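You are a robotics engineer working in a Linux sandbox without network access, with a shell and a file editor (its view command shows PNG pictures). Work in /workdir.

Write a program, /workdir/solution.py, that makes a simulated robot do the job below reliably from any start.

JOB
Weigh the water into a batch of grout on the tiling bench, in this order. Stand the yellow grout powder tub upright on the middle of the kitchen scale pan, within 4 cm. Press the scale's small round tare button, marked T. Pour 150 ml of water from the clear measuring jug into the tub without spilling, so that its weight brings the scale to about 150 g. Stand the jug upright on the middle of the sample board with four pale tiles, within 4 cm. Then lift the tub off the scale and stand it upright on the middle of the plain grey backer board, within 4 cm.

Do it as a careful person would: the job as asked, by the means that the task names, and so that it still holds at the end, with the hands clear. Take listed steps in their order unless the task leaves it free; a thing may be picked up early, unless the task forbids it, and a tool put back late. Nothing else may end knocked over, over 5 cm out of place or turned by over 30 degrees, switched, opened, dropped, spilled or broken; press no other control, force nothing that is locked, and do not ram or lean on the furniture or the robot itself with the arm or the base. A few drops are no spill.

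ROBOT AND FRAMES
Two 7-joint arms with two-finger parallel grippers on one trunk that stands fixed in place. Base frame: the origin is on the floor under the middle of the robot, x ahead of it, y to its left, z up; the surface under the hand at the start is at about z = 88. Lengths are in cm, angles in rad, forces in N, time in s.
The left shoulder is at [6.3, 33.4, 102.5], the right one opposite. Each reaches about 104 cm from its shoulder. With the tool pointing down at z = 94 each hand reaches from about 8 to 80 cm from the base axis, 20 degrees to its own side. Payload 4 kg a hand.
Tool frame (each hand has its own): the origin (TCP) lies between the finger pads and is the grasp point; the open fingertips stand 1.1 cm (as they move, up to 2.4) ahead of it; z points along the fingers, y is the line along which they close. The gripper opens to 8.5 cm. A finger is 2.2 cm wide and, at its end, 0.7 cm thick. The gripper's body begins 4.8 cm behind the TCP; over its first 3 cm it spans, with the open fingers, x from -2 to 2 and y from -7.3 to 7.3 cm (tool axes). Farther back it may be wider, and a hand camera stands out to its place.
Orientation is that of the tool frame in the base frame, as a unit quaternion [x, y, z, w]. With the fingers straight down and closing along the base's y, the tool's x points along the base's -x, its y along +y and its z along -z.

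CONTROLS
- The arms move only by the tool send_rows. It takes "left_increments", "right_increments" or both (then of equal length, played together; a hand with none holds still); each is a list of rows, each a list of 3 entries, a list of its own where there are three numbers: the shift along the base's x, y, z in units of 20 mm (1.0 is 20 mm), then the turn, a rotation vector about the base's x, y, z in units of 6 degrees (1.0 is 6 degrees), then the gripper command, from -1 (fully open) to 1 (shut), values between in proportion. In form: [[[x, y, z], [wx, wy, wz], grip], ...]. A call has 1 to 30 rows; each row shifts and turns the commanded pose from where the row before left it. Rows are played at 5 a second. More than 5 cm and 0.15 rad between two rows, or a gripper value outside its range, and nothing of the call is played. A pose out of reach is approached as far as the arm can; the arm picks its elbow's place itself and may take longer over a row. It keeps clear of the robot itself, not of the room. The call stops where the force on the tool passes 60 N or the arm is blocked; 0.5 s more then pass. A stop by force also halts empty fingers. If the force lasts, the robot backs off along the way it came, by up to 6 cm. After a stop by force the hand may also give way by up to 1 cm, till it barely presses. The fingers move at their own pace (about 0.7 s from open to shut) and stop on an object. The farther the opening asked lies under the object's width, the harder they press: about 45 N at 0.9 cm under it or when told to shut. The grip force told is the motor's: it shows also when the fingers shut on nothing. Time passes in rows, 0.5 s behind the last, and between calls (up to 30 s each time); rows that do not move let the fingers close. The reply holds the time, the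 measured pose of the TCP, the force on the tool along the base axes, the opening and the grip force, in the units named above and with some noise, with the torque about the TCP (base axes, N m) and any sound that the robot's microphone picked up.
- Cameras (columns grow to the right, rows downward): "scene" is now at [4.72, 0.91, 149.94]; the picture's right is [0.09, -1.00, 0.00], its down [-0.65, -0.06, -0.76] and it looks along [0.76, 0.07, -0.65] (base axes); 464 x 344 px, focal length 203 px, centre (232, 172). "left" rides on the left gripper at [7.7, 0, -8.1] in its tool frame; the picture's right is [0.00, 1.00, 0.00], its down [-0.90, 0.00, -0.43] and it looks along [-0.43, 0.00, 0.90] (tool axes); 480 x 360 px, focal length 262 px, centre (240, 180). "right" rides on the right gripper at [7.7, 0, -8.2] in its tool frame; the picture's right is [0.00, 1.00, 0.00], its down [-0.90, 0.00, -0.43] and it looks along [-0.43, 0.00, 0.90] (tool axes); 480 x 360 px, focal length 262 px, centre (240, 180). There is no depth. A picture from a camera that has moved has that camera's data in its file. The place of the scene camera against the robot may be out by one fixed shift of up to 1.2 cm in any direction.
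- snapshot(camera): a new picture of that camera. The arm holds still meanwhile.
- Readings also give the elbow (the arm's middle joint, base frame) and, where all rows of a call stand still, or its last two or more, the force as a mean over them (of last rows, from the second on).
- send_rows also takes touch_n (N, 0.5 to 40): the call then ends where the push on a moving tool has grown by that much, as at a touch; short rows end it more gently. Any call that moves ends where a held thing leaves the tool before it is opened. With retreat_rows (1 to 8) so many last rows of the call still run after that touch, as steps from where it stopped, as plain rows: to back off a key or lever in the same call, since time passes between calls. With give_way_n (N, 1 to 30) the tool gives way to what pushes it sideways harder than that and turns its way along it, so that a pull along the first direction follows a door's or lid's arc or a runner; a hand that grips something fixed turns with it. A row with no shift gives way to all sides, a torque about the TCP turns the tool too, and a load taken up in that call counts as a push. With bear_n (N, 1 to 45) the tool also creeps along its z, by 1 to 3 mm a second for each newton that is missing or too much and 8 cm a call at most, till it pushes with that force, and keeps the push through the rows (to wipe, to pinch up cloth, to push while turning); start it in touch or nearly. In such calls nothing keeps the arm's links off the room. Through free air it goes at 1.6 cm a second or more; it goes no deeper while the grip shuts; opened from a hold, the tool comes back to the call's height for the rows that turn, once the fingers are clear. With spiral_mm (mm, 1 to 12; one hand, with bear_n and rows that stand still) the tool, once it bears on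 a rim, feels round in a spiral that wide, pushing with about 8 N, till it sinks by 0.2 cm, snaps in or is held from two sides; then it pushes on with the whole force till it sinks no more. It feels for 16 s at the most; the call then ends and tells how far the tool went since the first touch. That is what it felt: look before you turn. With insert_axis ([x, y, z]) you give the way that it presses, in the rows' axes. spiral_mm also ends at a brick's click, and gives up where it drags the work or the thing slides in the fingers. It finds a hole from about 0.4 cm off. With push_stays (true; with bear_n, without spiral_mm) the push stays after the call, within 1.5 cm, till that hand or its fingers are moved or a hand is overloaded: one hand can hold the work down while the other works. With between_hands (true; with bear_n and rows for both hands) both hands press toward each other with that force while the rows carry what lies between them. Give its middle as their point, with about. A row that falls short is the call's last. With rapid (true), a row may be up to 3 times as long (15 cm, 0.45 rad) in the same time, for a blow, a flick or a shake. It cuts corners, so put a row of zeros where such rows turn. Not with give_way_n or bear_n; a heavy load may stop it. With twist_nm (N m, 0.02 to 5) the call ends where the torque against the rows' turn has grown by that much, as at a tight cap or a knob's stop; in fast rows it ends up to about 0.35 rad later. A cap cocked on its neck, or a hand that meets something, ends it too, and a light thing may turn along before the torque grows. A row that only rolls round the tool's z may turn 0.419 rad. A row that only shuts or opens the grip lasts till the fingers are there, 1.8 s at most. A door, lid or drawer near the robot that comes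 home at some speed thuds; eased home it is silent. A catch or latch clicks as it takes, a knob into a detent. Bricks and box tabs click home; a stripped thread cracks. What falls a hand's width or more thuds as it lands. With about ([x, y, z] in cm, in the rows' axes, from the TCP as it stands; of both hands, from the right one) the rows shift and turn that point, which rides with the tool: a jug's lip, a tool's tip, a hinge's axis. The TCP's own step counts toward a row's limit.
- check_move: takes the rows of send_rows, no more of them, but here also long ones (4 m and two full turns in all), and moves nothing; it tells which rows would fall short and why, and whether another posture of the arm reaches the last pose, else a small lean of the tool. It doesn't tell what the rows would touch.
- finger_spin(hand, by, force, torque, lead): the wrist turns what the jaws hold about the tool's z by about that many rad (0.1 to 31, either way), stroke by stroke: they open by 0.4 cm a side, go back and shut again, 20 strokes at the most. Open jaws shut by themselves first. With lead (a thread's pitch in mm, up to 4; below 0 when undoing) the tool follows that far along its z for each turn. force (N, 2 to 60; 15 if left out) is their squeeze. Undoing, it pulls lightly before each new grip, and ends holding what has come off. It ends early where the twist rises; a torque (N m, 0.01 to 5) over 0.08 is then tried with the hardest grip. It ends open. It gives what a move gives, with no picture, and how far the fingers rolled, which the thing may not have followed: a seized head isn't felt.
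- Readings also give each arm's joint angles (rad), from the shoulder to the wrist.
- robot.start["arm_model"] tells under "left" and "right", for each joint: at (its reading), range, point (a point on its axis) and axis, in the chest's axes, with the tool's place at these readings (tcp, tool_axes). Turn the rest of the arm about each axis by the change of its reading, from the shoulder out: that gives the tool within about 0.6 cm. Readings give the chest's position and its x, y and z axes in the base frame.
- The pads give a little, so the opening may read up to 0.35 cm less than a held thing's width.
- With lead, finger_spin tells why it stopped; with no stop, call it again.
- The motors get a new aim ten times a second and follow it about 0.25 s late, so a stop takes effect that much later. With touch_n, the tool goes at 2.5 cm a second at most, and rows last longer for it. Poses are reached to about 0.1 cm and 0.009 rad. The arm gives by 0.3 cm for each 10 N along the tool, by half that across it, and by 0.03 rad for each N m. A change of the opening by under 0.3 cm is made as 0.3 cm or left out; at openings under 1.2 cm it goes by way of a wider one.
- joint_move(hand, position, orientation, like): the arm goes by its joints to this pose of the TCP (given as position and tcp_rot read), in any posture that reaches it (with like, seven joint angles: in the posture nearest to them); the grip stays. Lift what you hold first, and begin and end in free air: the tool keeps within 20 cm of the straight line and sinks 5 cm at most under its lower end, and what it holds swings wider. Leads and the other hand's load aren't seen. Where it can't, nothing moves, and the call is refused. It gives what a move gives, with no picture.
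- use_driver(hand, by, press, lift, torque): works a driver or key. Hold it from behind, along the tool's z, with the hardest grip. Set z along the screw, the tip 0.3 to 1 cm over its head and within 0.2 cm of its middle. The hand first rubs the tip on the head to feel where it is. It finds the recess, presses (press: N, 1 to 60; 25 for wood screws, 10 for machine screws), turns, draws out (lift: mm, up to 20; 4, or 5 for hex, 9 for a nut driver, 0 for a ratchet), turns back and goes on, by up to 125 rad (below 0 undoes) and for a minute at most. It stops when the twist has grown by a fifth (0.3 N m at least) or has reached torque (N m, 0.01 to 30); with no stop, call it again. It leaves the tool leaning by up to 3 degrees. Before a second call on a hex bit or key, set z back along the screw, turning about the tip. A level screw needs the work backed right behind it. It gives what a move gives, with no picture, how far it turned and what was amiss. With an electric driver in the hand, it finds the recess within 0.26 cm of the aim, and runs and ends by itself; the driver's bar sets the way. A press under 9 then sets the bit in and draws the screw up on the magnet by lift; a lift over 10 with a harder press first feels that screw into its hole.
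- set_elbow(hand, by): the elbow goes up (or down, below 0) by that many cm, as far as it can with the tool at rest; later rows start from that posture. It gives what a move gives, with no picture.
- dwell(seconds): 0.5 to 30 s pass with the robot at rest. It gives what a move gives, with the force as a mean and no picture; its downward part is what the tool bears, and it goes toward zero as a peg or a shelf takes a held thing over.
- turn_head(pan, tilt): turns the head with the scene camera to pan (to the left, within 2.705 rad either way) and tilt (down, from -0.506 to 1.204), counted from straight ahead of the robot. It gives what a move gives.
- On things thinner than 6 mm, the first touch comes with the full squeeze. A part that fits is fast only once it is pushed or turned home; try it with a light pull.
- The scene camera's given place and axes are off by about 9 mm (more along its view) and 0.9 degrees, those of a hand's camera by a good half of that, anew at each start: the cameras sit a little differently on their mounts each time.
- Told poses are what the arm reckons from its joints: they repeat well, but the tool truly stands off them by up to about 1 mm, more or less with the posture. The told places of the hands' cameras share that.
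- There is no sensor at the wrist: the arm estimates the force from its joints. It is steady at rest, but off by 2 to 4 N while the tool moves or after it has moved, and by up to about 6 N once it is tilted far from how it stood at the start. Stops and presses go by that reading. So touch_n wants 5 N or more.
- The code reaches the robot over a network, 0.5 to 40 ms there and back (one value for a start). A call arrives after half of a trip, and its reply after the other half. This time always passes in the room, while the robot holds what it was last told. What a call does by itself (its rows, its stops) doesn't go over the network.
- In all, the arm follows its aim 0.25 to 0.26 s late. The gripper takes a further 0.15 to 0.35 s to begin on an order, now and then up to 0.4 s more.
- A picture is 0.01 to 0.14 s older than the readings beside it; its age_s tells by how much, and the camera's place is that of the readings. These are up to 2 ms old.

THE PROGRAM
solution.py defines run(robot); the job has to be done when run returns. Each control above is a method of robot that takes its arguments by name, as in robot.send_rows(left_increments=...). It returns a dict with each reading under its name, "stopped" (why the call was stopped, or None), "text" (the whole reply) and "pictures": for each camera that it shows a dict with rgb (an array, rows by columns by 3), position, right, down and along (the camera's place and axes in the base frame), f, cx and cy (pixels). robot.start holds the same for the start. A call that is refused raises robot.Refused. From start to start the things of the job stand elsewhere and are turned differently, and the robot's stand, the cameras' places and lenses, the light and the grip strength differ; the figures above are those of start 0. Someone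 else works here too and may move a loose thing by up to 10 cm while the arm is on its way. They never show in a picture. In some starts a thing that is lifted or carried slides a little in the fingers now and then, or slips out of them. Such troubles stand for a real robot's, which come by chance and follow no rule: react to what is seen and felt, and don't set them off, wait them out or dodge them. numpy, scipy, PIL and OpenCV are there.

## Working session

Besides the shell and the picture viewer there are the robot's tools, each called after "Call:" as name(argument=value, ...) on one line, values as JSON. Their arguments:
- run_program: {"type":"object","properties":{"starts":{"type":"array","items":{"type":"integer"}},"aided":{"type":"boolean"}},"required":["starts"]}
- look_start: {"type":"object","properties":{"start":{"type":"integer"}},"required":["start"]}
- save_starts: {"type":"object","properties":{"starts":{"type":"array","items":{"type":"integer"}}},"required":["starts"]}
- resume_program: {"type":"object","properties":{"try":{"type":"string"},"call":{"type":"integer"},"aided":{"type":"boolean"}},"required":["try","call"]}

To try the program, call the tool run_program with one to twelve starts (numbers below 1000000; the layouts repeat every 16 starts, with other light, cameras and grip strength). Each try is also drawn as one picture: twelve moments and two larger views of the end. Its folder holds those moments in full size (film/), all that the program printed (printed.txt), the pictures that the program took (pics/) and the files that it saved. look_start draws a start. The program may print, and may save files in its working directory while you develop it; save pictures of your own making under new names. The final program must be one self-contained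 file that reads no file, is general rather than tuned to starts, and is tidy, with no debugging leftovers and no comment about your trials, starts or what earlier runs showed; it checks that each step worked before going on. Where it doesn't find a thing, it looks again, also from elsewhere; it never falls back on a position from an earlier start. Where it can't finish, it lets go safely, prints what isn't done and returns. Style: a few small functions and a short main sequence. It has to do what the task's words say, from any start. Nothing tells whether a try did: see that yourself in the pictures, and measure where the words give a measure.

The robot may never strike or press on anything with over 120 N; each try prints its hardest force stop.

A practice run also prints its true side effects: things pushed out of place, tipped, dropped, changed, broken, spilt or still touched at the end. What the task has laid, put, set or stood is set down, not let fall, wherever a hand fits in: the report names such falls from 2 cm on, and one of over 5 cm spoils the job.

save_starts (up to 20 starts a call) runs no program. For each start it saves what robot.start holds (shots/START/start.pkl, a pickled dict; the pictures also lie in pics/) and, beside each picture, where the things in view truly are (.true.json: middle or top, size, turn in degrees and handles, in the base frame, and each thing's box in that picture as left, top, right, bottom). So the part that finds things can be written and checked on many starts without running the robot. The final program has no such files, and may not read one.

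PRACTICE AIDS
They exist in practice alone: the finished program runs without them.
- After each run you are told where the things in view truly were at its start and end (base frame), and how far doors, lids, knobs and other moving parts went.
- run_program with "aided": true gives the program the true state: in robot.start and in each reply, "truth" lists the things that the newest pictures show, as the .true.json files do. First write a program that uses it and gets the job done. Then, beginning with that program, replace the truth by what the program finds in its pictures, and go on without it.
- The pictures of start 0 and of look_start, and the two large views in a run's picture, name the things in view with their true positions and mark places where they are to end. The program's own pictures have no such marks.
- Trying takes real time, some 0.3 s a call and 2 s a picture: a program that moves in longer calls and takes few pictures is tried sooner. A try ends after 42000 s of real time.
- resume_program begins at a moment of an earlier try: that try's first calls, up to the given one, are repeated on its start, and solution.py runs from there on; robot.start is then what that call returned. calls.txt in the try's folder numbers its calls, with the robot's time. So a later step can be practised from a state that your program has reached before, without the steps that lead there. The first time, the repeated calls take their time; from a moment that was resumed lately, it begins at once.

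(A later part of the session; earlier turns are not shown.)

Call:
run_program(starts=[26,50,38,39,40,41,43,44,45,47,48,49], aided=true)

```text
start 26: the program ran to its end; ended at 323 s after 230 calls; force stops 0; side effects: none; picture: runs/012_start26/film.png
truly, at the start (base frame, cm): grout powder tub middle [73.8, -10.0, 94.0], turned -64.0 degrees; kitchen scale pan top [47.4, -34.7, 89.8], turned -90.0 degrees; kitchen scale tare button middle [37.0, -40.2, 89.9], slid to -0.0 (shut 0.0, open 0.2); measuring jug middle [48.0, -12.6, 95.2], turned 176.0 degrees; tiled sample board middle [48.2, 25.4, 89.0], turned -87.0 degrees; backer board middle [77.6, -39.2, 88.6], turned 88.0 degrees; kitchen scale middle [45.6, -34.7, 88.9], turned -90.0 degrees
truly, at the end (base frame, cm): grout powder tub middle [77.5, -39.3, 95.2], turned -68.0 degrees; kitchen scale pan top [47.4, -34.7, 89.8], turned -90.0 degrees; kitchen scale tare button middle [37.0, -40.2, 89.9], slid to -0.0 (shut 0.0, open 0.2); measuring jug middle [47.2, 25.8, 97.2], turned -163.0 degrees; tiled sample board middle [48.2, 25.4, 89.0], turned -87.0 degrees; backer board middle [77.6, -39.2, 88.6], turned 88.0 degrees; tile snapper carriage middle [49.6, -58.0, 100.6], slid to 0.0 (shut 0.0, open 34.5); scoring wheel middle [49.6, -58.0, 94.4], slid to -0.0 (shut 0.0, open 0.6); tile snapper lever middle [56.1, -77.2, 103.5], turned to -0.0 degrees (shut 0.0, open 32.0); grout sponge middle [42.0, 55.0, 90.5]; corner fixing block middle [76.1, -59.8, 129.5], turned -91.0 degrees; corner fixing block middle [76.1, -59.8, 122.2], turned -90.0 degrees; lever connector middle [76.7, -52.0, 129.0], turned 1.0 degrees; lever connector middle [76.7, -52.0, 121.7],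 turned 2.0 degrees; lever connector middle [76.7, -71.4, 129.0], turned 0.0 degrees; lever connector middle [76.7, -71.4, 121.7], turned -2.0 degrees
truly, parts that move: kitchen scale tare button slides from 0 (shut) to 2 (open) mm: -0 at the start, -0 to 1.6 on the way, -0 at the end; tile snapper carriage slides from 0 (shut) to 345 (open) mm: 0 at the start, 0 to 0 on the way, 0 at the end; scoring wheel slides from 0 (shut) to 6 (open) mm: -0 at the start, -0 to -0 on the way, -0 at the end; tile snapper lever turns from 0 (shut) to 32 (open) degrees: -0 at the start, -0 to -0 on the way, -0 at the end; bottom left bits cabinet drawer slides from 0 (shut) to 125 (open) mm: 0 at the start, 0 to 0 on the way, 0 at the end; third left bits cabinet drawer slides from 0 (shut) to 125 (open) mm: 0 at the start, 0 to 0 on the way, 0 at the end; bottom second bits cabinet drawer slides from 0 (shut) to 125 (open) mm: 0 at the start, 0 to 0 on the way, 0 at the end; bottom third bits cabinet drawer slides from 0 (shut) to 125 (open) mm: 0 at the start, 0 to 0 on the way, 0 at the end
The scale shows 150 g.
270s WRONG tiles [-0.5 -3.7  0.8] right stand_tub/take_hold/take_hold
270s moved tiles [-0.5 -4.1 -0.6] right stand_tub/take_hold/take_hold
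270s take False tub right safety 2.6 op 3.6 f 0
278s moved tiles [0.1 4.2 0.6] scene stand_tub/survey
0:0 20:0 21:0 22:0 23:0 24:0 25:0 26:0
322s end 102 pics 752 s real

start 50: the program ran to its end; ended at 284 s after 169 calls; force stops 0; side effects: none; picture: runs/012_start50/film.png
truly, at the start (base frame, cm): grout powder tub middle [71.0, -16.7, 94.0], turned 155.0 degrees; kitchen scale pan top [42.4, -39.8, 89.8], turned -90.0 degrees; kitchen scale tare button middle [32.0, -45.3, 89.9], slid to -0.0 (shut 0.0, open 0.2); measuring jug middle [40.1, -19.3, 95.2], turned 40.0 degrees; tiled sample board middle [34.4, 31.9, 89.0], turned 5.0 degrees; backer board middle [70.8, -55.1, 88.6], turned -101.0 degrees; kitchen scale middle [40.6, -39.8, 88.9], turned -90.0 degrees; tile snapper carriage middle [44.6, -58.0, 100.6], slid to 0.0 (shut 0.0, open 34.5); scoring wheel middle [44.6, -58.0, 94.4], slid to -0.0 (shut 0.0, open 0.6); corner fixing block middle [71.1, -40.4, 122.2], turned -90.0 degrees; corner fixing block middle [71.1, -40.4, 129.5], turned -87.0 degrees; notched trowel middle [64.6, 26.2, 91.0], turned 105.0 degrees; lever connector middle [71.7, -48.2, 129.0], turned 2.0 degrees; corner fixing block middle [74.6, -40.4, 122.2], turned -89.0 degrees; lever connector middle [71.7, -52.0, 121.7], turned 2.0 degrees; corner fixing block middle [74.6, -40.4, 129.5], turned -89.0 degrees
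truly, at the end (base frame, cm): grout powder tub middle [42.1, -39.5, 95.8], turned 143.0 degrees; kitchen scale tare button middle [32.0, -45.3, 89.9], slid to -0.0 (shut 0.0, open 0.2); measuring jug middle [40.1, -19.3, 95.2], turned 40.0 degrees; tiled sample board middle [34.4, 31.9, 89.0], turned 5.0 degrees; backer board middle [70.8, -55.1, 88.6], turned -101.0 degrees; tile snapper carriage middle [44.6, -58.0, 100.6], slid to 0.0 (shut 0.0, open 34.5); scoring wheel middle [44.6, -58.0, 94.4], slid to -0.0 (shut 0.0, open 0.6); tile snapper lever middle [51.1, -77.2, 103.5], turned to -0.0 degrees (shut 0.0, open 32.0); corner fixing block middle [71.1, -59.8, 129.5], turned -91.0 degrees; corner fixing block middle [71.1, -59.8, 122.2], turned -90.0 degrees; grout sponge middle [37.0, 55.0, 90.5]; lever connector middle [71.7, -52.0, 129.0], turned 1.0 degrees; lever connector middle [71.7, -52.0, 121.7], turned 2.0 degrees; lever connector middle [71.7, -48.2, 129.0], turned 2.0 degrees; lever connector middle [71.7, -71.4, 121.7], turned -2.0 degrees; corner fixing block middle [71.1, -40.4, 129.5], turned -87.0 degrees
truly, parts that move: kitchen scale tare button slides from 0 (shut) to 2 (open) mm: -0 at the start, -0 to 1.4 on the way, -0 at the end; tile snapper carriage slides from 0 (shut) to 345 (open) mm: 0 at the start, 0 to 0 on the way, 0 at the end; scoring wheel slides from 0 (shut) to 6 (open) mm: -0 at the start, -0 to -0 on the way, -0 at the end; tile snapper lever turns from 0 (shut) to 32 (open) degrees: -0 at the start, -0 to -0 on the way, -0 at the end; bottom second bits cabinet drawer slides from 0 (shut) to 125 (open) mm: 0 at the start, 0 to 0 on the way, 0 at the end; bottom left bits cabinet drawer slides from 0 (shut) to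 125 (open) mm: 0 at the start, 0 to 0 on the way, 0 at the end; third left bits cabinet drawer slides from 0 (shut) to 125 (open) mm: 0 at the start, 0 to 0 on the way, 0 at the end; second left bits cabinet drawer slides from 0 (shut) to 125 (open) mm: 0 at the start, 0 to 0 on the way, 0 at the end
93s send_rows stopped in row 5 (left hand): the held thing left the tool; the comman stand_tub/deliver/carry/move
93s held False tub sunk 3.5 op 0.0 nd_tub/deliver/carry/well_held
95s moved tub [2.  0.7 0. ] left stand_tub/deliver/let_go
124s held False tub sunk 3.5 op 0.56 nd_tub/deliver/carry/well_held
166s held False tub sunk 3.5 op 0.56 nd_tub/deliver/carry/well_held
Stopped: found no safe way to carry the jug. Not done: pour the water; stand the jug on the sample board; stand the tub on the backer board; check that the jug still stands on the sample board

284s end 61 pics 728 s real

start 38: the program ran to its end; ended at 339 s after 237 calls; force stops 0; side effects: none; picture: runs/012_start38/film.png
truly, at the start (base frame, cm): grout powder tub middle [69.3, 20.3, 94.0], turned -4.0 degrees; kitchen scale pan top [52.4, -24.5, 89.8], turned -90.0 degrees; kitchen scale tare button middle [42.0, -30.0, 89.9], slid to -0.0 (shut 0.0, open 0.2); measuring jug middle [40.5, -4.3, 95.2], turned 178.0 degrees; tiled sample board middle [46.6, 25.5, 89.0], turned 90.0 degrees; backer board middle [77.4, -19.9, 88.6], turned 100.0 degrees; grout sponge middle [47.0, 65.0, 90.5]; kitchen scale middle [50.6, -24.5, 88.9], turned -90.0 degrees; tile snapper carriage middle [54.6, -48.0, 100.6], slid to 0.0 (shut 0.0, open 34.5)
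truly, at the end (base frame, cm): grout powder tub middle [77.7, -20.5, 95.2], turned -58.0 degrees; kitchen scale pan top [52.4, -24.5, 89.8], turned -90.0 degrees; kitchen scale tare button middle [42.0, -30.0, 89.9], slid to -0.0 (shut 0.0, open 0.2); measuring jug middle [45.6, 24.9, 97.2], turned -165.0 degrees; tiled sample board middle [46.6, 25.5, 89.0], turned 90.0 degrees; backer board middle [77.4, -19.9, 88.6], turned 100.0 degrees; tile snapper carriage middle [54.6, -48.0, 100.6], slid to 0.0 (shut 0.0, open 34.5); tile snapper lever middle [61.1, -67.2, 103.5], turned to -0.0 degrees (shut 0.0, open 32.0); grout sponge middle [47.0, 65.0, 90.5]; scoring wheel middle [54.6, -48.0, 94.4], slid to -0.0 (shut 0.0, open 0.6); marked tile middle [38.1, -72.0, 88.4], turned 90.0 degrees
truly, parts that move: kitchen scale tare button slides from 0 (shut) to 2 (open) mm: -0 at the start, -0 to 2 on the way, -0 at the end; tile snapper carriage slides from 0 (shut) to 345 (open) mm: 0 at the start, 0 to 0 on the way, 0 at the end; tile snapper lever turns from 0 (shut) to 32 (open) degrees: -0 at the start, -0 to -0 on the way, -0 at the end; scoring wheel slides from 0 (shut) to 6 (open) mm: -0 at the start, -0 to -0 on the way, -0 at the end; bottom left bits cabinet drawer slides from 0 (shut) to 125 (open) mm: 0 at the start, 0 to 0 on the way, 0 at the end; third left bits cabinet drawer slides from 0 (shut) to 125 (open) mm: 0 at the start, 0 to 0 on the way, 0 at the end; bottom second bits cabinet drawer slides from 0 (shut) to 125 (open) mm: 0 at the start, 0 to 0 on the way, 0 at the end
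209s held False jug sunk 1.4 op 0.99 _water/deliver/carry/well_held
The scale shows 150 g.
0:0 20:0 21:0 22:0 23:0 24:0 25:0 26:0
339s end 102 pics 825 s real

start 39: the program ran to its end; ended at 292 s after 208 calls; force stops 0; side effects: none; picture: runs/012_start39/film.png
truly, at the start (base frame, cm): grout powder tub middle [63.6, 0.1, 94.0], turned -14.0 degrees; kitchen scale pan top [47.4, -26.7, 89.8], turned -90.0 degrees; kitchen scale tare button middle [37.0, -32.2, 89.9], slid to -0.0 (shut 0.0, open 0.2); measuring jug middle [38.9, -8.8, 95.2], turned 164.0 degrees; tiled sample board middle [41.6, 39.0, 89.0], turned 13.0 degrees; backer board middle [72.6, -35.5, 88.6], turned -95.0 degrees; tile snapper carriage middle [49.6, -48.0, 100.6], slid to 0.0 (shut 0.0, open 34.5); kitchen scale middle [45.6, -26.7, 88.9], turned -90.0 degrees; scoring wheel middle [49.6, -48.0, 94.4], slid to -0.0 (shut 0.0, open 0.6); corner fixing block middle [76.1, -30.4, 122.2], turned -90.0 degrees; corner fixing block middle [76.1, -30.4, 129.5], turned -87.0 degrees; lever connector middle [76.7, -38.2, 121.7], turned 3.0 degrees; lever connector middle [76.7, -38.2, 129.0], turned 2.0 degrees; lever connector middle [76.7, -42.0, 121.7], turned 2.0 degrees; corner fixing block middle [79.5, -30.4, 122.2], turned -89.0 degrees; lever connector middle [76.7, -42.0, 129.0], turned 1.0 degrees
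truly, at the end (base frame, cm): grout powder tub middle [72.4, -35.9, 95.2], turned -37.0 degrees; kitchen scale pan top [47.4, -26.7, 89.8], turned -90.0 degrees; kitchen scale tare button middle [37.0, -32.2, 89.9], slid to -0.0 (shut 0.0, open 0.2); measuring jug middle [40.8, 38.8, 97.2], turned -147.0 degrees; tiled sample board middle [41.6, 39.0, 89.0], turned 13.0 degrees; backer board middle [72.6, -35.5, 88.6], turned -95.0 degrees; tile snapper carriage middle [49.6, -48.0, 100.6], slid to 0.0 (shut 0.0, open 34.5); tile snapper lever middle [56.1, -67.2, 103.5], turned to -0.0 degrees (shut 0.0, open 32.0); scoring wheel middle [49.6, -48.0, 94.4], slid to -0.0 (shut 0.0, open 0.6); grout sponge middle [42.0, 65.0, 90.5]; marked tile middle [33.1, -72.0, 88.4], turned 90.0 degrees; lever connector middle [76.7, -61.4, 129.0], turned 0.0 degrees; lever connector middle [76.7, -61.4, 121.7], turned -2.0 degrees; corner fixing block middle [76.1, -49.8, 129.5], turned -91.0 degrees; corner fixing block middle [76.1, -49.8, 122.2], turned -90.0 degrees; lever connector middle [76.7, -42.0, 129.0], turned 1.0 degrees
truly, parts that move: kitchen scale tare button slides from 0 (shut) to 2 (open) mm: -0 at the start, -0 to 2 on the way, -0 at the end; tile snapper carriage slides from 0 (shut) to 345 (open) mm: 0 at the start, 0 to 0 on the way, 0 at the end; scoring wheel slides from 0 (shut) to 6 (open) mm: -0 at the start, -0 to -0 on the way, -0 at the end; tile snapper lever turns from 0 (shut) to 32 (open) degrees: -0 at the start, -0 to -0 on the way, -0 at the end; bottom left bits cabinet drawer slides from 0 (shut) to 125 (open) mm: 0 at the start, 0 to 0 on the way, 0 at the end; third left bits cabinet drawer slides from 0 (shut) to 125 (open) mm: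 0 at the start, 0 to 0 on the way, 0 at the end; bottom second bits cabinet drawer slides from 0 (shut) to 125 (open) mm: 0 at the start, 0 to 0 on the way, 0 at the end; bottom third bits cabinet drawer slides from 0 (shut) to 125 (open) mm: 0 at the start, 0 to 0 on the way, 0 at the end
The scale shows 150 g.
0:0 20:0 21:0 22:0 23:0 24:0 25:0 26:0
292s end 95 pics 707 s real

start 40: the program ran to its end; ended at 367 s after 244 calls; force stops 0; side effects: none; picture: runs/012_start40/film.png
truly, at the start (base frame, cm): grout powder tub middle [83.5, 10.1, 94.0], turned 57.0 degrees; kitchen scale pan top [44.1, -23.0, 89.8], turned -90.0 degrees; kitchen scale tare button middle [33.7, -28.5, 89.9], slid to -0.0 (shut 0.0, open 0.2); measuring jug middle [38.6, -0.8, 95.2], turned -145.0 degrees; tiled sample board middle [36.9, 29.2, 89.0], turned -86.0 degrees; backer board middle [70.7, -30.0, 88.6], turned 90.0 degrees; grout sponge middle [42.0, 60.0, 90.5]; kitchen scale middle [42.3, -23.0, 88.9], turned -90.0 degrees; tile snapper carriage middle [49.6, -53.0, 100.6], slid to 0.0 (shut 0.0, open 34.5)
truly, at the end (base frame, cm): grout powder tub middle [70.7, -29.9, 95.2], turned -14.0 degrees; kitchen scale pan top [44.1, -23.0, 89.8], turned -90.0 degrees; kitchen scale tare button middle [33.7, -28.5, 89.9], slid to -0.0 (shut 0.0, open 0.2); measuring jug middle [38.2, 29.9, 97.2], turned 44.0 degrees; tiled sample board middle [36.9, 29.2, 89.0], turned -86.0 degrees; backer board middle [70.7, -30.0, 88.6], turned 90.0 degrees; tile snapper carriage middle [49.6, -53.0, 100.6], slid to 0.0 (shut 0.0, open 34.5); tile snapper lever middle [56.1, -72.3, 103.5], turned to -0.0 degrees (shut 0.0, open 32.0); scoring wheel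 middle [49.6, -53.0, 94.4], slid to -0.0 (shut 0.0, open 0.6); grout sponge middle [42.0, 60.0, 90.5]; corner fixing block middle [76.1, -54.9, 129.5], turned -91.0 degrees; corner fixing block middle [76.1, -54.8, 122.2], turned -90.0 degrees; lever connector middle [76.7, -66.5, 129.0], turned 0.0 degrees; lever connector middle [76.7, -66.5, 121.7], turned -2.0 degrees; marked tile middle [33.1, -77.0, 88.4], turned 90.0 degrees; lever connector middle [76.7, -47.1, 129.0], turned 1.0 degrees
truly, parts that move: kitchen scale tare button slides from 0 (shut) to 2 (open) mm: -0 at the start, -0 to 2 on the way, -0 at the end; tile snapper carriage slides from 0 (shut) to 345 (open) mm: 0 at the start, 0 to 0 on the way, 0 at the end; tile snapper lever turns from 0 (shut) to 32 (open) degrees: -0 at the start, -0 to -0 on the way, -0 at the end; scoring wheel slides from 0 (shut) to 6 (open) mm: -0 at the start, -0 to -0 on the way, -0 at the end; bottom left bits cabinet drawer slides from 0 (shut) to 125 (open) mm: 0 at the start, 0 to 0 on the way, 0 at the end; third left bits cabinet drawer slides from 0 (shut) to 125 (open) mm: 0 at the start, 0 to 0 on the way, 0 at the end; bottom second bits cabinet drawer slides from 0 (shut) to 125 (open) mm: 0 at the start, 0 to 0 on the way, 0 at the end; bottom third bits cabinet drawer slides from 0 (shut) to 125 (open) mm: 0 at the start, 0 to 0 on the way, 0 at the end
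300s WRONG tub [ 0.8 -3.4  0. ] left add_water/deliver/let_go
300s moved tub [ 0.7 -3.5  0. ] left add_water/deliver/let_go
The scale shows 150 g.
321s moved tub [-1.1  3.1  0. ] scene stand_jug/survey
0:0 20:0 21:0 22:0 23:0 24:0 25:0 26:0
367s end 104 pics 824 s real

start 41: the program ran to its end; ended at 346 s after 235 calls; force stops 0; side effects: none; picture: runs/012_start41/film.png
truly, at the start (base frame, cm): grout powder tub middle [78.7, -11.0, 94.0], turned -109.0 degrees; kitchen scale pan top [47.4, -33.6, 89.8], turned -90.0 degrees; kitchen scale tare button middle [37.0, -39.1, 89.9], slid to -0.0 (shut 0.0, open 0.2); measuring jug middle [46.3, -12.7, 95.2], turned 111.0 degrees; tiled sample board middle [43.8, 21.5, 89.0], turned -99.0 degrees; backer board middle [74.0, -40.6, 88.6], turned 90.0 degrees; tile snapper carriage middle [49.6, -53.0, 100.6], slid to 0.0 (shut 0.0, open 34.5); kitchen scale middle [45.6, -33.6, 88.9], turned -90.0 degrees; scoring wheel middle [49.6, -53.0, 94.4], slid to -0.0 (shut 0.0, open 0.6); corner fixing block middle [76.1, -35.5, 122.2], turned -90.0 degrees; corner fixing block middle [76.1, -35.4, 129.5], turned -87.0 degrees
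truly, at the end (base frame, cm): grout powder tub middle [73.8, -41.0, 95.2], turned -118.0 degrees; kitchen scale pan top [47.4, -33.6, 89.8], turned -90.0 degrees; kitchen scale tare button middle [37.0, -39.1, 89.9], slid to -0.0 (shut 0.0, open 0.2); measuring jug middle [45.4, 21.9, 97.2], turned 26.0 degrees; tiled sample board middle [43.8, 21.5, 89.0], turned -99.0 degrees; backer board middle [74.0, -40.6, 88.6], turned 90.0 degrees; tile snapper carriage middle [49.6, -53.0, 100.6], slid to 0.0 (shut 0.0, open 34.5); tile snapper lever middle [56.1, -72.3, 103.5], turned to -0.0 degrees (shut 0.0, open 32.0); scoring wheel middle [49.6, -53.0, 94.4], slid to -0.0 (shut 0.0, open 0.6); grout sponge middle [42.0, 60.0, 90.5]; corner fixing block middle [76.1, -54.9, 129.5], turned -91.0 degrees; corner fixing block middle [76.1, -54.8, 122.2], turned -90.0 degrees; lever connector middle [76.7, -66.5, 129.0], turned 0.0 degrees; lever connector middle [76.7, -66.5, 121.7], turned -2.0 degrees; marked tile middle [33.1, -77.0, 88.4], turned 90.0 degrees; lever connector middle [76.7, -47.1, 129.0], turned 1.0 degrees
truly, parts that move: kitchen scale tare button slides from 0 (shut) to 2 (open) mm: -0 at the start, -0 to 1.7 on the way, -0 at the end; tile snapper carriage slides from 0 (shut) to 345 (open) mm: 0 at the start, 0 to 0 on the way, 0 at the end; scoring wheel slides from 0 (shut) to 6 (open) mm: -0 at the start, -0 to -0 on the way, -0 at the end; tile snapper lever turns from 0 (shut) to 32 (open) degrees: -0 at the start, -0 to -0 on the way, -0 at the end; bottom left bits cabinet drawer slides from 0 (shut) to 125 (open) mm: 0 at the start, 0 to 0 on the way, 0 at the end; third left bits cabinet drawer slides from 0 (shut) to 125 (open) mm: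 0 at the start, 0 to 0 on the way, 0 at the end; bottom second bits cabinet drawer slides from 0 (shut) to 125 (open) mm: 0 at the start, 0 to 0 on the way, 0 at the end; second left bits cabinet drawer slides from 0 (shut) to 125 (open) mm: 0 at the start, 0 to 0 on the way, 0 at the end
The scale shows 150 g.
0:0 20:0 21:0 22:0 23:0 24:0 25:0 26:0
345s end 100 pics 750 s real

start 43: the program ran to its end; ended at 310 s after 229 calls; force stops 0; side effects: none; picture: runs/012_start43/film.png
truly, at the start (base frame, cm): grout powder tub middle [77.0, -3.5, 94.0], turned -86.0 degrees; kitchen scale pan top [47.4, -38.7, 89.8], turned -90.0 degrees; kitchen scale tare button middle [37.0, -44.2, 89.9], slid to -0.0 (shut 0.0, open 0.2); measuring jug middle [52.4, -16.9, 95.2], turned 144.0 degrees; tiled sample board middle [40.1, 17.6, 89.0], turned -62.0 degrees; backer board middle [71.8, -52.6, 88.6], turned 101.0 degrees; grout sponge middle [42.0, 55.0, 90.5]; kitchen scale middle [45.6, -38.7, 88.9], turned -90.0 degrees; tile snapper carriage middle [49.6, -58.0, 100.6], slid to 0.0 (shut 0.0, open 34.5); scoring wheel middle [49.6, -58.0, 94.4], slid to -0.0 (shut 0.0, open 0.6); corner fixing block middle [76.1, -40.4, 122.2], turned -90.0 degrees; corner fixing block middle [76.1, -40.4, 129.5], turned -87.0 degrees
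truly, at the end (base frame, cm): grout powder tub middle [71.7, -52.7, 95.2], turned -132.0 degrees; kitchen scale pan top [47.4, -38.7, 89.8], turned -90.0 degrees; kitchen scale tare button middle [37.0, -44.2, 89.9], slid to -0.0 (shut 0.0, open 0.2); measuring jug middle [38.6, 17.4, 97.2], turned 179.0 degrees; tiled sample board middle [40.1, 17.6, 89.0], turned -62.0 degrees; backer board middle [71.8, -52.6, 88.6], turned 101.0 degrees; tile snapper carriage middle [49.6, -58.0, 100.6], slid to 0.0 (shut 0.0, open 34.5); scoring wheel middle [49.6, -58.0, 94.4], slid to -0.0 (shut 0.0, open 0.6); tile snapper lever middle [56.1, -77.2, 103.5], turned to -0.0 degrees (shut 0.0, open 32.0); grout sponge middle [42.0, 55.0, 90.5]; corner fixing block middle [76.1, -59.8, 129.5], turned -91.0 degrees; corner fixing block middle [76.1, -59.8, 122.2], turned -90.0 degrees; lever connector middle [76.7, -52.0, 129.0], turned 1.0 degrees; lever connector middle [76.7, -52.0, 121.7], turned 2.0 degrees; lever connector middle [76.7, -48.2, 129.0], turned 2.0 degrees; lever connector middle [76.7, -48.2, 121.7], turned 3.0 degrees
truly, parts that move: kitchen scale tare button slides from 0 (shut) to 2 (open) mm: -0 at the start, -0 to 1.1 on the way, -0 at the end; tile snapper carriage slides from 0 (shut) to 345 (open) mm: 0 at the start, 0 to 0 on the way, 0 at the end; scoring wheel slides from 0 (shut) to 6 (open) mm: -0 at the start, -0 to -0 on the way, -0 at the end; tile snapper lever turns from 0 (shut) to 32 (open) degrees: -0 at the start, -0 to -0 on the way, -0 at the end; bottom left bits cabinet drawer slides from 0 (shut) to 125 (open) mm: 0 at the start, 0 to 0 on the way, 0 at the end; third left bits cabinet drawer slides from 0 (shut) to 125 (open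) mm: 0 at the start, 0 to 0 on the way, 0 at the end; bottom second bits cabinet drawer slides from 0 (shut) to 125 (open) mm: 0 at the start, 0 to 0 on the way, 0 at the end; bottom third bits cabinet drawer slides from 0 (shut) to 125 (open) mm: 0 at the start, 0 to 0 on the way, 0 at the end
The scale shows 150 g.
0:0 20:0 21:0 22:0 23:0 24:0 25:0 26:0
310s end 101 pics 721 s real

start 44: the program ran to its end; ended at 473 s after 290 calls; force stops 0; side effects: none; picture: runs/012_start44/film.png
truly, at the start (base frame, cm): grout powder tub middle [82.2, 14.3, 94.0], turned 10.0 degrees; kitchen scale pan top [47.4, -12.6, 89.8], turned -90.0 degrees; kitchen scale tare button middle [37.0, -18.1, 89.9], slid to -0.0 (shut 0.0, open 0.2); measuring jug middle [43.2, 9.0, 95.2], turned -147.0 degrees; tiled sample board middle [41.6, 37.4, 89.0], turned 90.0 degrees; backer board middle [76.8, -19.0, 88.6], turned -99.0 degrees; kitchen scale middle [45.6, -12.6, 88.9], turned -90.0 degrees; tile snapper carriage middle [49.6, -48.0, 100.6], slid to 0.0 (shut 0.0, open 34.5)
truly, at the end (base frame, cm): grout powder tub middle [76.7, -18.5, 95.2], turned -67.0 degrees; kitchen scale pan top [47.4, -12.6, 89.8], turned -90.0 degrees; kitchen scale tare button middle [37.0, -18.1, 89.9], slid to -0.0 (shut 0.0, open 0.2); measuring jug middle [42.5, 37.1, 97.2], turned 53.0 degrees; tiled sample board middle [41.6, 37.4, 89.0], turned 90.0 degrees; backer board middle [76.8, -19.0, 88.6], turned -99.0 degrees; tile snapper carriage middle [49.6, -48.0, 100.6], slid to 0.0 (shut 0.0, open 34.5); tile snapper lever middle [56.1, -67.3, 103.5], turned to -0.0 degrees (shut 0.0, open 32.0); scoring wheel middle [49.6, -48.0, 94.4], slid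 to -0.0 (shut 0.0, open 0.6); grout sponge middle [42.0, 65.0, 90.5]; marked tile middle [33.1, -72.0, 88.4], turned 90.0 degrees; lever connector middle [76.7, -57.6, 129.0], turned -1.0 degrees; lever connector middle [76.7, -57.6, 121.7], turned -2.0 degrees; lever connector middle [76.7, -61.5, 129.0], turned 0.0 degrees; lever connector middle [76.7, -61.5, 121.7], turned -2.0 degrees; corner fixing block middle [76.1, -49.9, 129.5], turned -91.0 degrees
truly, parts that move: kitchen scale tare button slides from 0 (shut) to 2 (open) mm: -0 at the start, -0 to 1.2 on the way, -0 at the end; tile snapper carriage slides from 0 (shut) to 345 (open) mm: 0 at the start, 0 to 0 on the way, 0 at the end; scoring wheel slides from 0 (shut) to 6 (open) mm: -0 at the start, -0 to -0 on the way, -0 at the end; tile snapper lever turns from 0 (shut) to 32 (open) degrees: -0 at the start, -0 to -0 on the way, -0 at the end; bottom left bits cabinet drawer slides from 0 (shut) to 125 (open) mm: 0 at the start, 0 to 0 on the way, 0 at the end; third left bits cabinet drawer slides from 0 (shut) to 125 (open) mm: 0 at the start, 0 to 0 on the way, 0 at the end; bottom second bits cabinet drawer slides from 0 (shut) to 125 (open) mm: 0 at the start, 0 to 0 on the way, 0 at the end; third second bits cabinet drawer slides from 0 (shut) to 125 (open) mm: 0 at the start, 0 to 0 on the way, 0 at the end
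253s WRONG tub [ -0.1 -11.5   0. ] left d_water/grip_jug/take_hold/take_hold
253s moved tub [  0.1 -11.7   0. ] left d_water/grip_jug/take_hold/take_hold
257s take False jug left safety 4.1 op 2.76 f 0
279s moved tub [ 0.1 11.2  0. ] scene add_water/stand_tub/survey
The scale shows 150 g.
413s held False tub sunk 1.9 op 0.64 nd_tub/deliver/carry/well_held
0:0 20:0 21:0 22:0 23:0 24:0 25:0 26:0
473s end 115 pics 1089 s real

start 45: the program ran to its end; ended at 215 s after 122 calls; force stops 0; side effects: none; picture: runs/012_start45/film.png
truly, at the start (base frame, cm): grout powder tub middle [69.3, 1.4, 94.0], turned 81.0 degrees; kitchen scale pan top [42.4, -27.8, 89.8], turned -90.0 degrees; kitchen scale tare button middle [32.0, -33.3, 89.9], slid to -0.0 (shut 0.0, open 0.2); measuring jug middle [43.5, 0.5, 95.2], turned -83.0 degrees; tiled sample board middle [39.5, 28.4, 89.0], turned -93.0 degrees; backer board middle [67.3, -34.0, 88.6], turned -77.0 degrees; kitchen scale middle [40.6, -27.8, 88.9], turned -90.0 degrees; tile snapper carriage middle [44.6, -53.0, 100.6], slid to 0.0 (shut 0.0, open 34.5)
truly, at the end (base frame, cm): grout powder tub middle [42.7, -27.6, 95.8], turned 36.0 degrees; kitchen scale tare button middle [32.0, -33.3, 89.9], slid to -0.0 (shut 0.0, open 0.2); measuring jug middle [45.1, 1.8, 95.2], turned -13.0 degrees; tiled sample board middle [39.5, 28.4, 89.0], turned -93.0 degrees; backer board middle [67.3, -34.0, 88.6], turned -77.0 degrees; tile snapper carriage middle [44.6, -53.0, 100.6], slid to 0.0 (shut 0.0, open 34.5); tile snapper lever middle [51.1, -72.3, 103.5], turned to -0.0 degrees (shut 0.0, open 32.0); scoring wheel middle [44.6, -53.0, 94.4], slid to -0.0 (shut 0.0, open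 0.6); corner fixing block middle [71.1, -54.9, 129.5], turned -91.0 degrees; corner fixing block middle [71.1, -54.8, 122.2], turned -90.0 degrees; grout sponge middle [37.0, 60.0, 90.5]; lever connector middle [71.7, -47.1, 129.0], turned 1.0 degrees; lever connector middle [71.7, -47.1, 121.7], turned 2.0 degrees; lever connector middle [71.7, -43.2, 129.0], turned 2.0 degrees; lever connector middle [71.7, -43.2, 121.7], turned 3.0 degrees; corner fixing block middle [74.5, -54.9, 122.2], turned -92.0 degrees
truly, parts that move: kitchen scale tare button slides from 0 (shut) to 2 (open) mm: -0 at the start, -0 to 1.2 on the way, -0 at the end; tile snapper carriage slides from 0 (shut) to 345 (open) mm: 0 at the start, 0 to 0 on the way, 0 at the end; scoring wheel slides from 0 (shut) to 6 (open) mm: -0 at the start, -0 to -0 on the way, -0 at the end; tile snapper lever turns from 0 (shut) to 32 (open) degrees: -0 at the start, -0 to -0 on the way, -0 at the end; bottom third bits cabinet drawer slides from 0 (shut) to 125 (open) mm: 0 at the start, 0 to 0 on the way, 0 at the end; bottom left bits cabinet drawer slides from 0 (shut) to 125 (open) mm: 0 at the start, 0 to 0 on the way, 0 at the end; third left bits cabinet drawer slides from 0 (shut) to 125 (open) mm: 0 at the start, 0 to 0 on the way, 0 at the end; third third bits cabinet drawer slides from 0 (shut) to 125 (open) mm: 0 at the start, 0 to 0 on the way, 0 at the end
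Stopped: found no safe way to turn the jug. Not done: pour the water; stand the jug on the sample board; stand the tub on the backer board; check that the jug still stands on the sample board

215s end 44 pics 435 s real

start 47: the program ran to its end; ended at 339 s after 220 calls; force stops 0; side effects: none; picture: runs/012_start47/film.png
truly, at the start (base frame, cm): grout powder tub middle [55.1, 12.3, 94.0], turned 94.0 degrees; kitchen scale pan top [47.4, -10.0, 89.8], turned -90.0 degrees; kitchen scale tare button middle [37.0, -15.5, 89.9], slid to -0.0 (shut 0.0, open 0.2); measuring jug middle [39.6, 12.0, 95.2], turned -90.0 degrees; tiled sample board middle [39.6, 43.1, 89.0], turned 174.0 degrees; backer board middle [74.1, -18.1, 88.6], turned -104.0 degrees; kitchen scale middle [45.6, -10.0, 88.9], turned -90.0 degrees; tile snapper carriage middle [49.6, -48.0, 100.6], slid to 0.0 (shut 0.0, open 34.5)
truly, at the end (base frame, cm): grout powder tub middle [74.0, -17.7, 95.2], turned 51.0 degrees; kitchen scale pan top [47.4, -10.0, 89.8], turned -90.0 degrees; kitchen scale tare button middle [37.0, -15.5, 89.9], slid to -0.0 (shut 0.0, open 0.2); measuring jug middle [40.6, 43.8, 97.2], turned 64.0 degrees; tiled sample board middle [39.6, 43.1, 89.0], turned 174.0 degrees; backer board middle [74.1, -18.1, 88.6], turned -104.0 degrees; tile snapper carriage middle [49.6, -48.0, 100.6], slid to 0.0 (shut 0.0, open 34.5); tile snapper lever middle [56.1, -67.3, 103.5], turned to -0.0 degrees (shut 0.0, open 32.0); scoring wheel middle [49.6, -48.0, 94.4], slid to -0.0 (shut 0.0, open 0.6); grout sponge middle [42.0, 65.0, 90.5]; marked tile middle [33.1, -72.0, 88.4], turned 90.0 degrees; lever connector middle [76.7,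 -57.6, 129.0], turned -1.0 degrees; lever connector middle [76.7, -57.6, 121.7], turned -2.0 degrees; lever connector middle [76.7, -61.5, 121.7], turned -2.0 degrees; corner fixing block middle [76.1, -49.9, 129.5], turned -91.0 degrees; corner fixing block middle [76.1, -49.8, 122.2], turned -90.0 degrees
truly, parts that move: kitchen scale tare button slides from 0 (shut) to 2 (open) mm: -0 at the start, -0 to 1.6 on the way, -0 at the end; tile snapper carriage slides from 0 (shut) to 345 (open) mm: 0 at the start, 0 to 0 on the way, 0 at the end; scoring wheel slides from 0 (shut) to 6 (open) mm: -0 at the start, -0 to -0 on the way, -0 at the end; tile snapper lever turns from 0 (shut) to 32 (open) degrees: -0 at the start, -0 to -0 on the way, -0 at the end; bottom left bits cabinet drawer slides from 0 (shut) to 125 (open) mm: 0 at the start, 0 to 0 on the way, 0 at the end; third left bits cabinet drawer slides from 0 (shut) to 125 (open) mm: 0 at the start, 0 to 0 on the way, 0 at the end; bottom second bits cabinet drawer slides from 0 (shut) to 125 (open) mm: 0 at the start, 0 to 0 on the way, 0 at the end
The scale shows 150 g.
0:0 20:0 21:0 22:0 23:0 24:0 25:0 26:0
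338s end 92 pics 797 s real

start 48: the program ran to its end; ended at 294 s after 206 calls; force stops 0; side effects: none; picture: runs/012_start48/film.png
truly, at the start (base frame, cm): grout powder tub middle [75.0, -4.6, 94.0], turned 49.0 degrees; kitchen scale pan top [57.4, -23.0, 89.8], turned -90.0 degrees; kitchen scale tare button middle [47.0, -28.5, 89.9], slid to -0.0 (shut 0.0, open 0.2); measuring jug middle [47.5, -1.4, 95.2], turned 166.0 degrees; tiled sample board middle [54.7, 28.9, 89.0], turned -7.0 degrees; backer board middle [84.0, -30.0, 88.6], turned 90.0 degrees; kitchen scale middle [55.6, -23.0, 88.9], turned -90.0 degrees
truly, at the end (base frame, cm): grout powder tub middle [83.5, -29.5, 95.2], turned 14.0 degrees; kitchen scale pan top [57.4, -23.0, 89.8], turned -90.0 degrees; kitchen scale tare button middle [47.0, -28.5, 89.9], slid to -0.0 (shut 0.0, open 0.2); measuring jug middle [53.9, 28.6, 97.2], turned -160.0 degrees; tiled sample board middle [54.7, 28.9, 89.0], turned -7.0 degrees; backer board middle [84.0, -30.0, 88.6], turned 90.0 degrees; tile snapper carriage middle [54.6, -53.0, 100.6], slid to 0.0 (shut 0.0, open 34.5); tile snapper lever middle [61.1, -72.2, 103.5], turned to -0.0 degrees (shut 0.0, open 32.0); scoring wheel middle [54.6, -53.0, 94.4], slid to -0.0 (shut 0.0, open 0.6); grout sponge middle [47.0, 60.0, 90.5]; marked tile middle [38.1, -77.0, 88.4], turned 90.0 degrees
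truly, parts that move: kitchen scale tare button slides from 0 (shut) to 2 (open) mm: -0 at the start, -0 to 1.1 on the way, -0 at the end; tile snapper carriage slides from 0 (shut) to 345 (open) mm: 0 at the start, 0 to 0 on the way, 0 at the end; tile snapper lever turns from 0 (shut) to 32 (open) degrees: -0 at the start, -0 to -0 on the way, -0 at the end; scoring wheel slides from 0 (shut) to 6 (open) mm: -0 at the start, -0 to -0 on the way, -0 at the end; bottom left bits cabinet drawer slides from 0 (shut) to 125 (open) mm: 0 at the start, 0 to 0 on the way, 0 at the end; third left bits cabinet drawer slides from 0 (shut) to 125 (open) mm: 0 at the start, 0 to 0 on the way, 0 at the end; bottom second bits cabinet drawer slides from 0 (shut) to 125 (open) mm: 0 at the start, 0 to 0 on the way, 0 at the end; third second bits cabinet drawer slides from 0 (shut) to 125 (open) mm: 0 at the start, 0 to 0 on the way, 0 at the end
The scale shows 150 g.
0:0 20:0 21:0 22:0 23:0 24:0 25:0 26:0
294s end 89 pics 677 s real

start 49: the program ran to its end; ended at 306 s after 216 calls; force stops 0; side effects: none; picture: runs/012_start49/film.png
truly, at the start (base frame, cm): grout powder tub middle [73.4, 7.8, 94.0], turned 94.0 degrees; kitchen scale pan top [47.4, -29.2, 89.8], turned -90.0 degrees; kitchen scale tare button middle [37.0, -34.7, 89.9], slid to -0.0 (shut 0.0, open 0.2); measuring jug middle [41.6, -7.5, 95.2], turned -37.0 degrees; tiled sample board middle [48.1, 26.4, 89.0], turned -84.0 degrees; backer board middle [75.0, -30.8, 88.6], turned 73.0 degrees; grout sponge middle [42.0, 60.0, 90.5]; kitchen scale middle [45.6, -29.2, 88.9], turned -90.0 degrees; tile snapper carriage middle [49.6, -53.0, 100.6], slid to 0.0 (shut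 0.0, open 34.5)
truly, at the end (base frame, cm): grout powder tub middle [74.7, -31.0, 95.2], turned 71.0 degrees; kitchen scale pan top [47.4, -29.2, 89.8], turned -90.0 degrees; kitchen scale tare button middle [37.0, -34.7, 89.9], slid to -0.0 (shut 0.0, open 0.2); measuring jug middle [48.4, 26.2, 97.2], turned 6.0 degrees; tiled sample board middle [48.1, 26.4, 89.0], turned -84.0 degrees; backer board middle [75.0, -30.8, 88.6], turned 73.0 degrees; tile snapper carriage middle [49.6, -53.0, 100.6], slid to 0.0 (shut 0.0, open 34.5); tile snapper lever middle [56.1, -72.2, 103.5], turned to -0.0 degrees (shut 0.0, open 32.0); scoring wheel middle [49.6, -53.0, 94.4], slid to -0.0 (shut 0.0, open 0.6); grout sponge middle [42.0, 60.0, 90.5]; corner fixing block middle [76.1, -54.8, 129.5], turned -91.0 degrees; corner fixing block middle [76.1, -54.8, 122.2], turned -90.0 degrees; lever connector middle [76.7, -62.6, 129.0], turned -1.0 degrees; lever connector middle [76.7, -66.4, 129.0], turned 0.0 degrees; lever connector middle [76.7, -66.4, 121.7], turned -2.0 degrees; marked tile middle [33.1, -77.0, 88.4], turned 90.0 degrees
truly, parts that move: kitchen scale tare button slides from 0 (shut) to 2 (open) mm: -0 at the start, -0 to 1.2 on the way, -0 at the end; tile snapper carriage slides from 0 (shut) to 345 (open) mm: 0 at the start, 0 to 0 on the way, 0 at the end; scoring wheel slides from 0 (shut) to 6 (open) mm: -0 at the start, -0 to -0 on the way, -0 at the end; tile snapper lever turns from 0 (shut) to 32 (open) degrees: -0 at the start, -0 to -0 on the way, -0 at the end; bottom left bits cabinet drawer slides from 0 (shut) to 125 (open) mm: 0 at the start, 0 to 0 on the way, 0 at the end; third left bits cabinet drawer slides from 0 (shut)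 to 125 (open) mm: 0 at the start, 0 to 0 on the way, 0 at the end; bottom second bits cabinet drawer slides from 0 (shut) to 125 (open) mm: 0 at the start, 0 to 0 on the way, 0 at the end; bottom third bits cabinet drawer slides from 0 (shut) to 125 (open) mm: 0 at the start, 0 to 0 on the way, 0 at the end
The scale shows 150 g.
0:0 20:0 21:0 22:0 23:0 24:0 25:0 26:0
305s end 97 pics 715 s real
```

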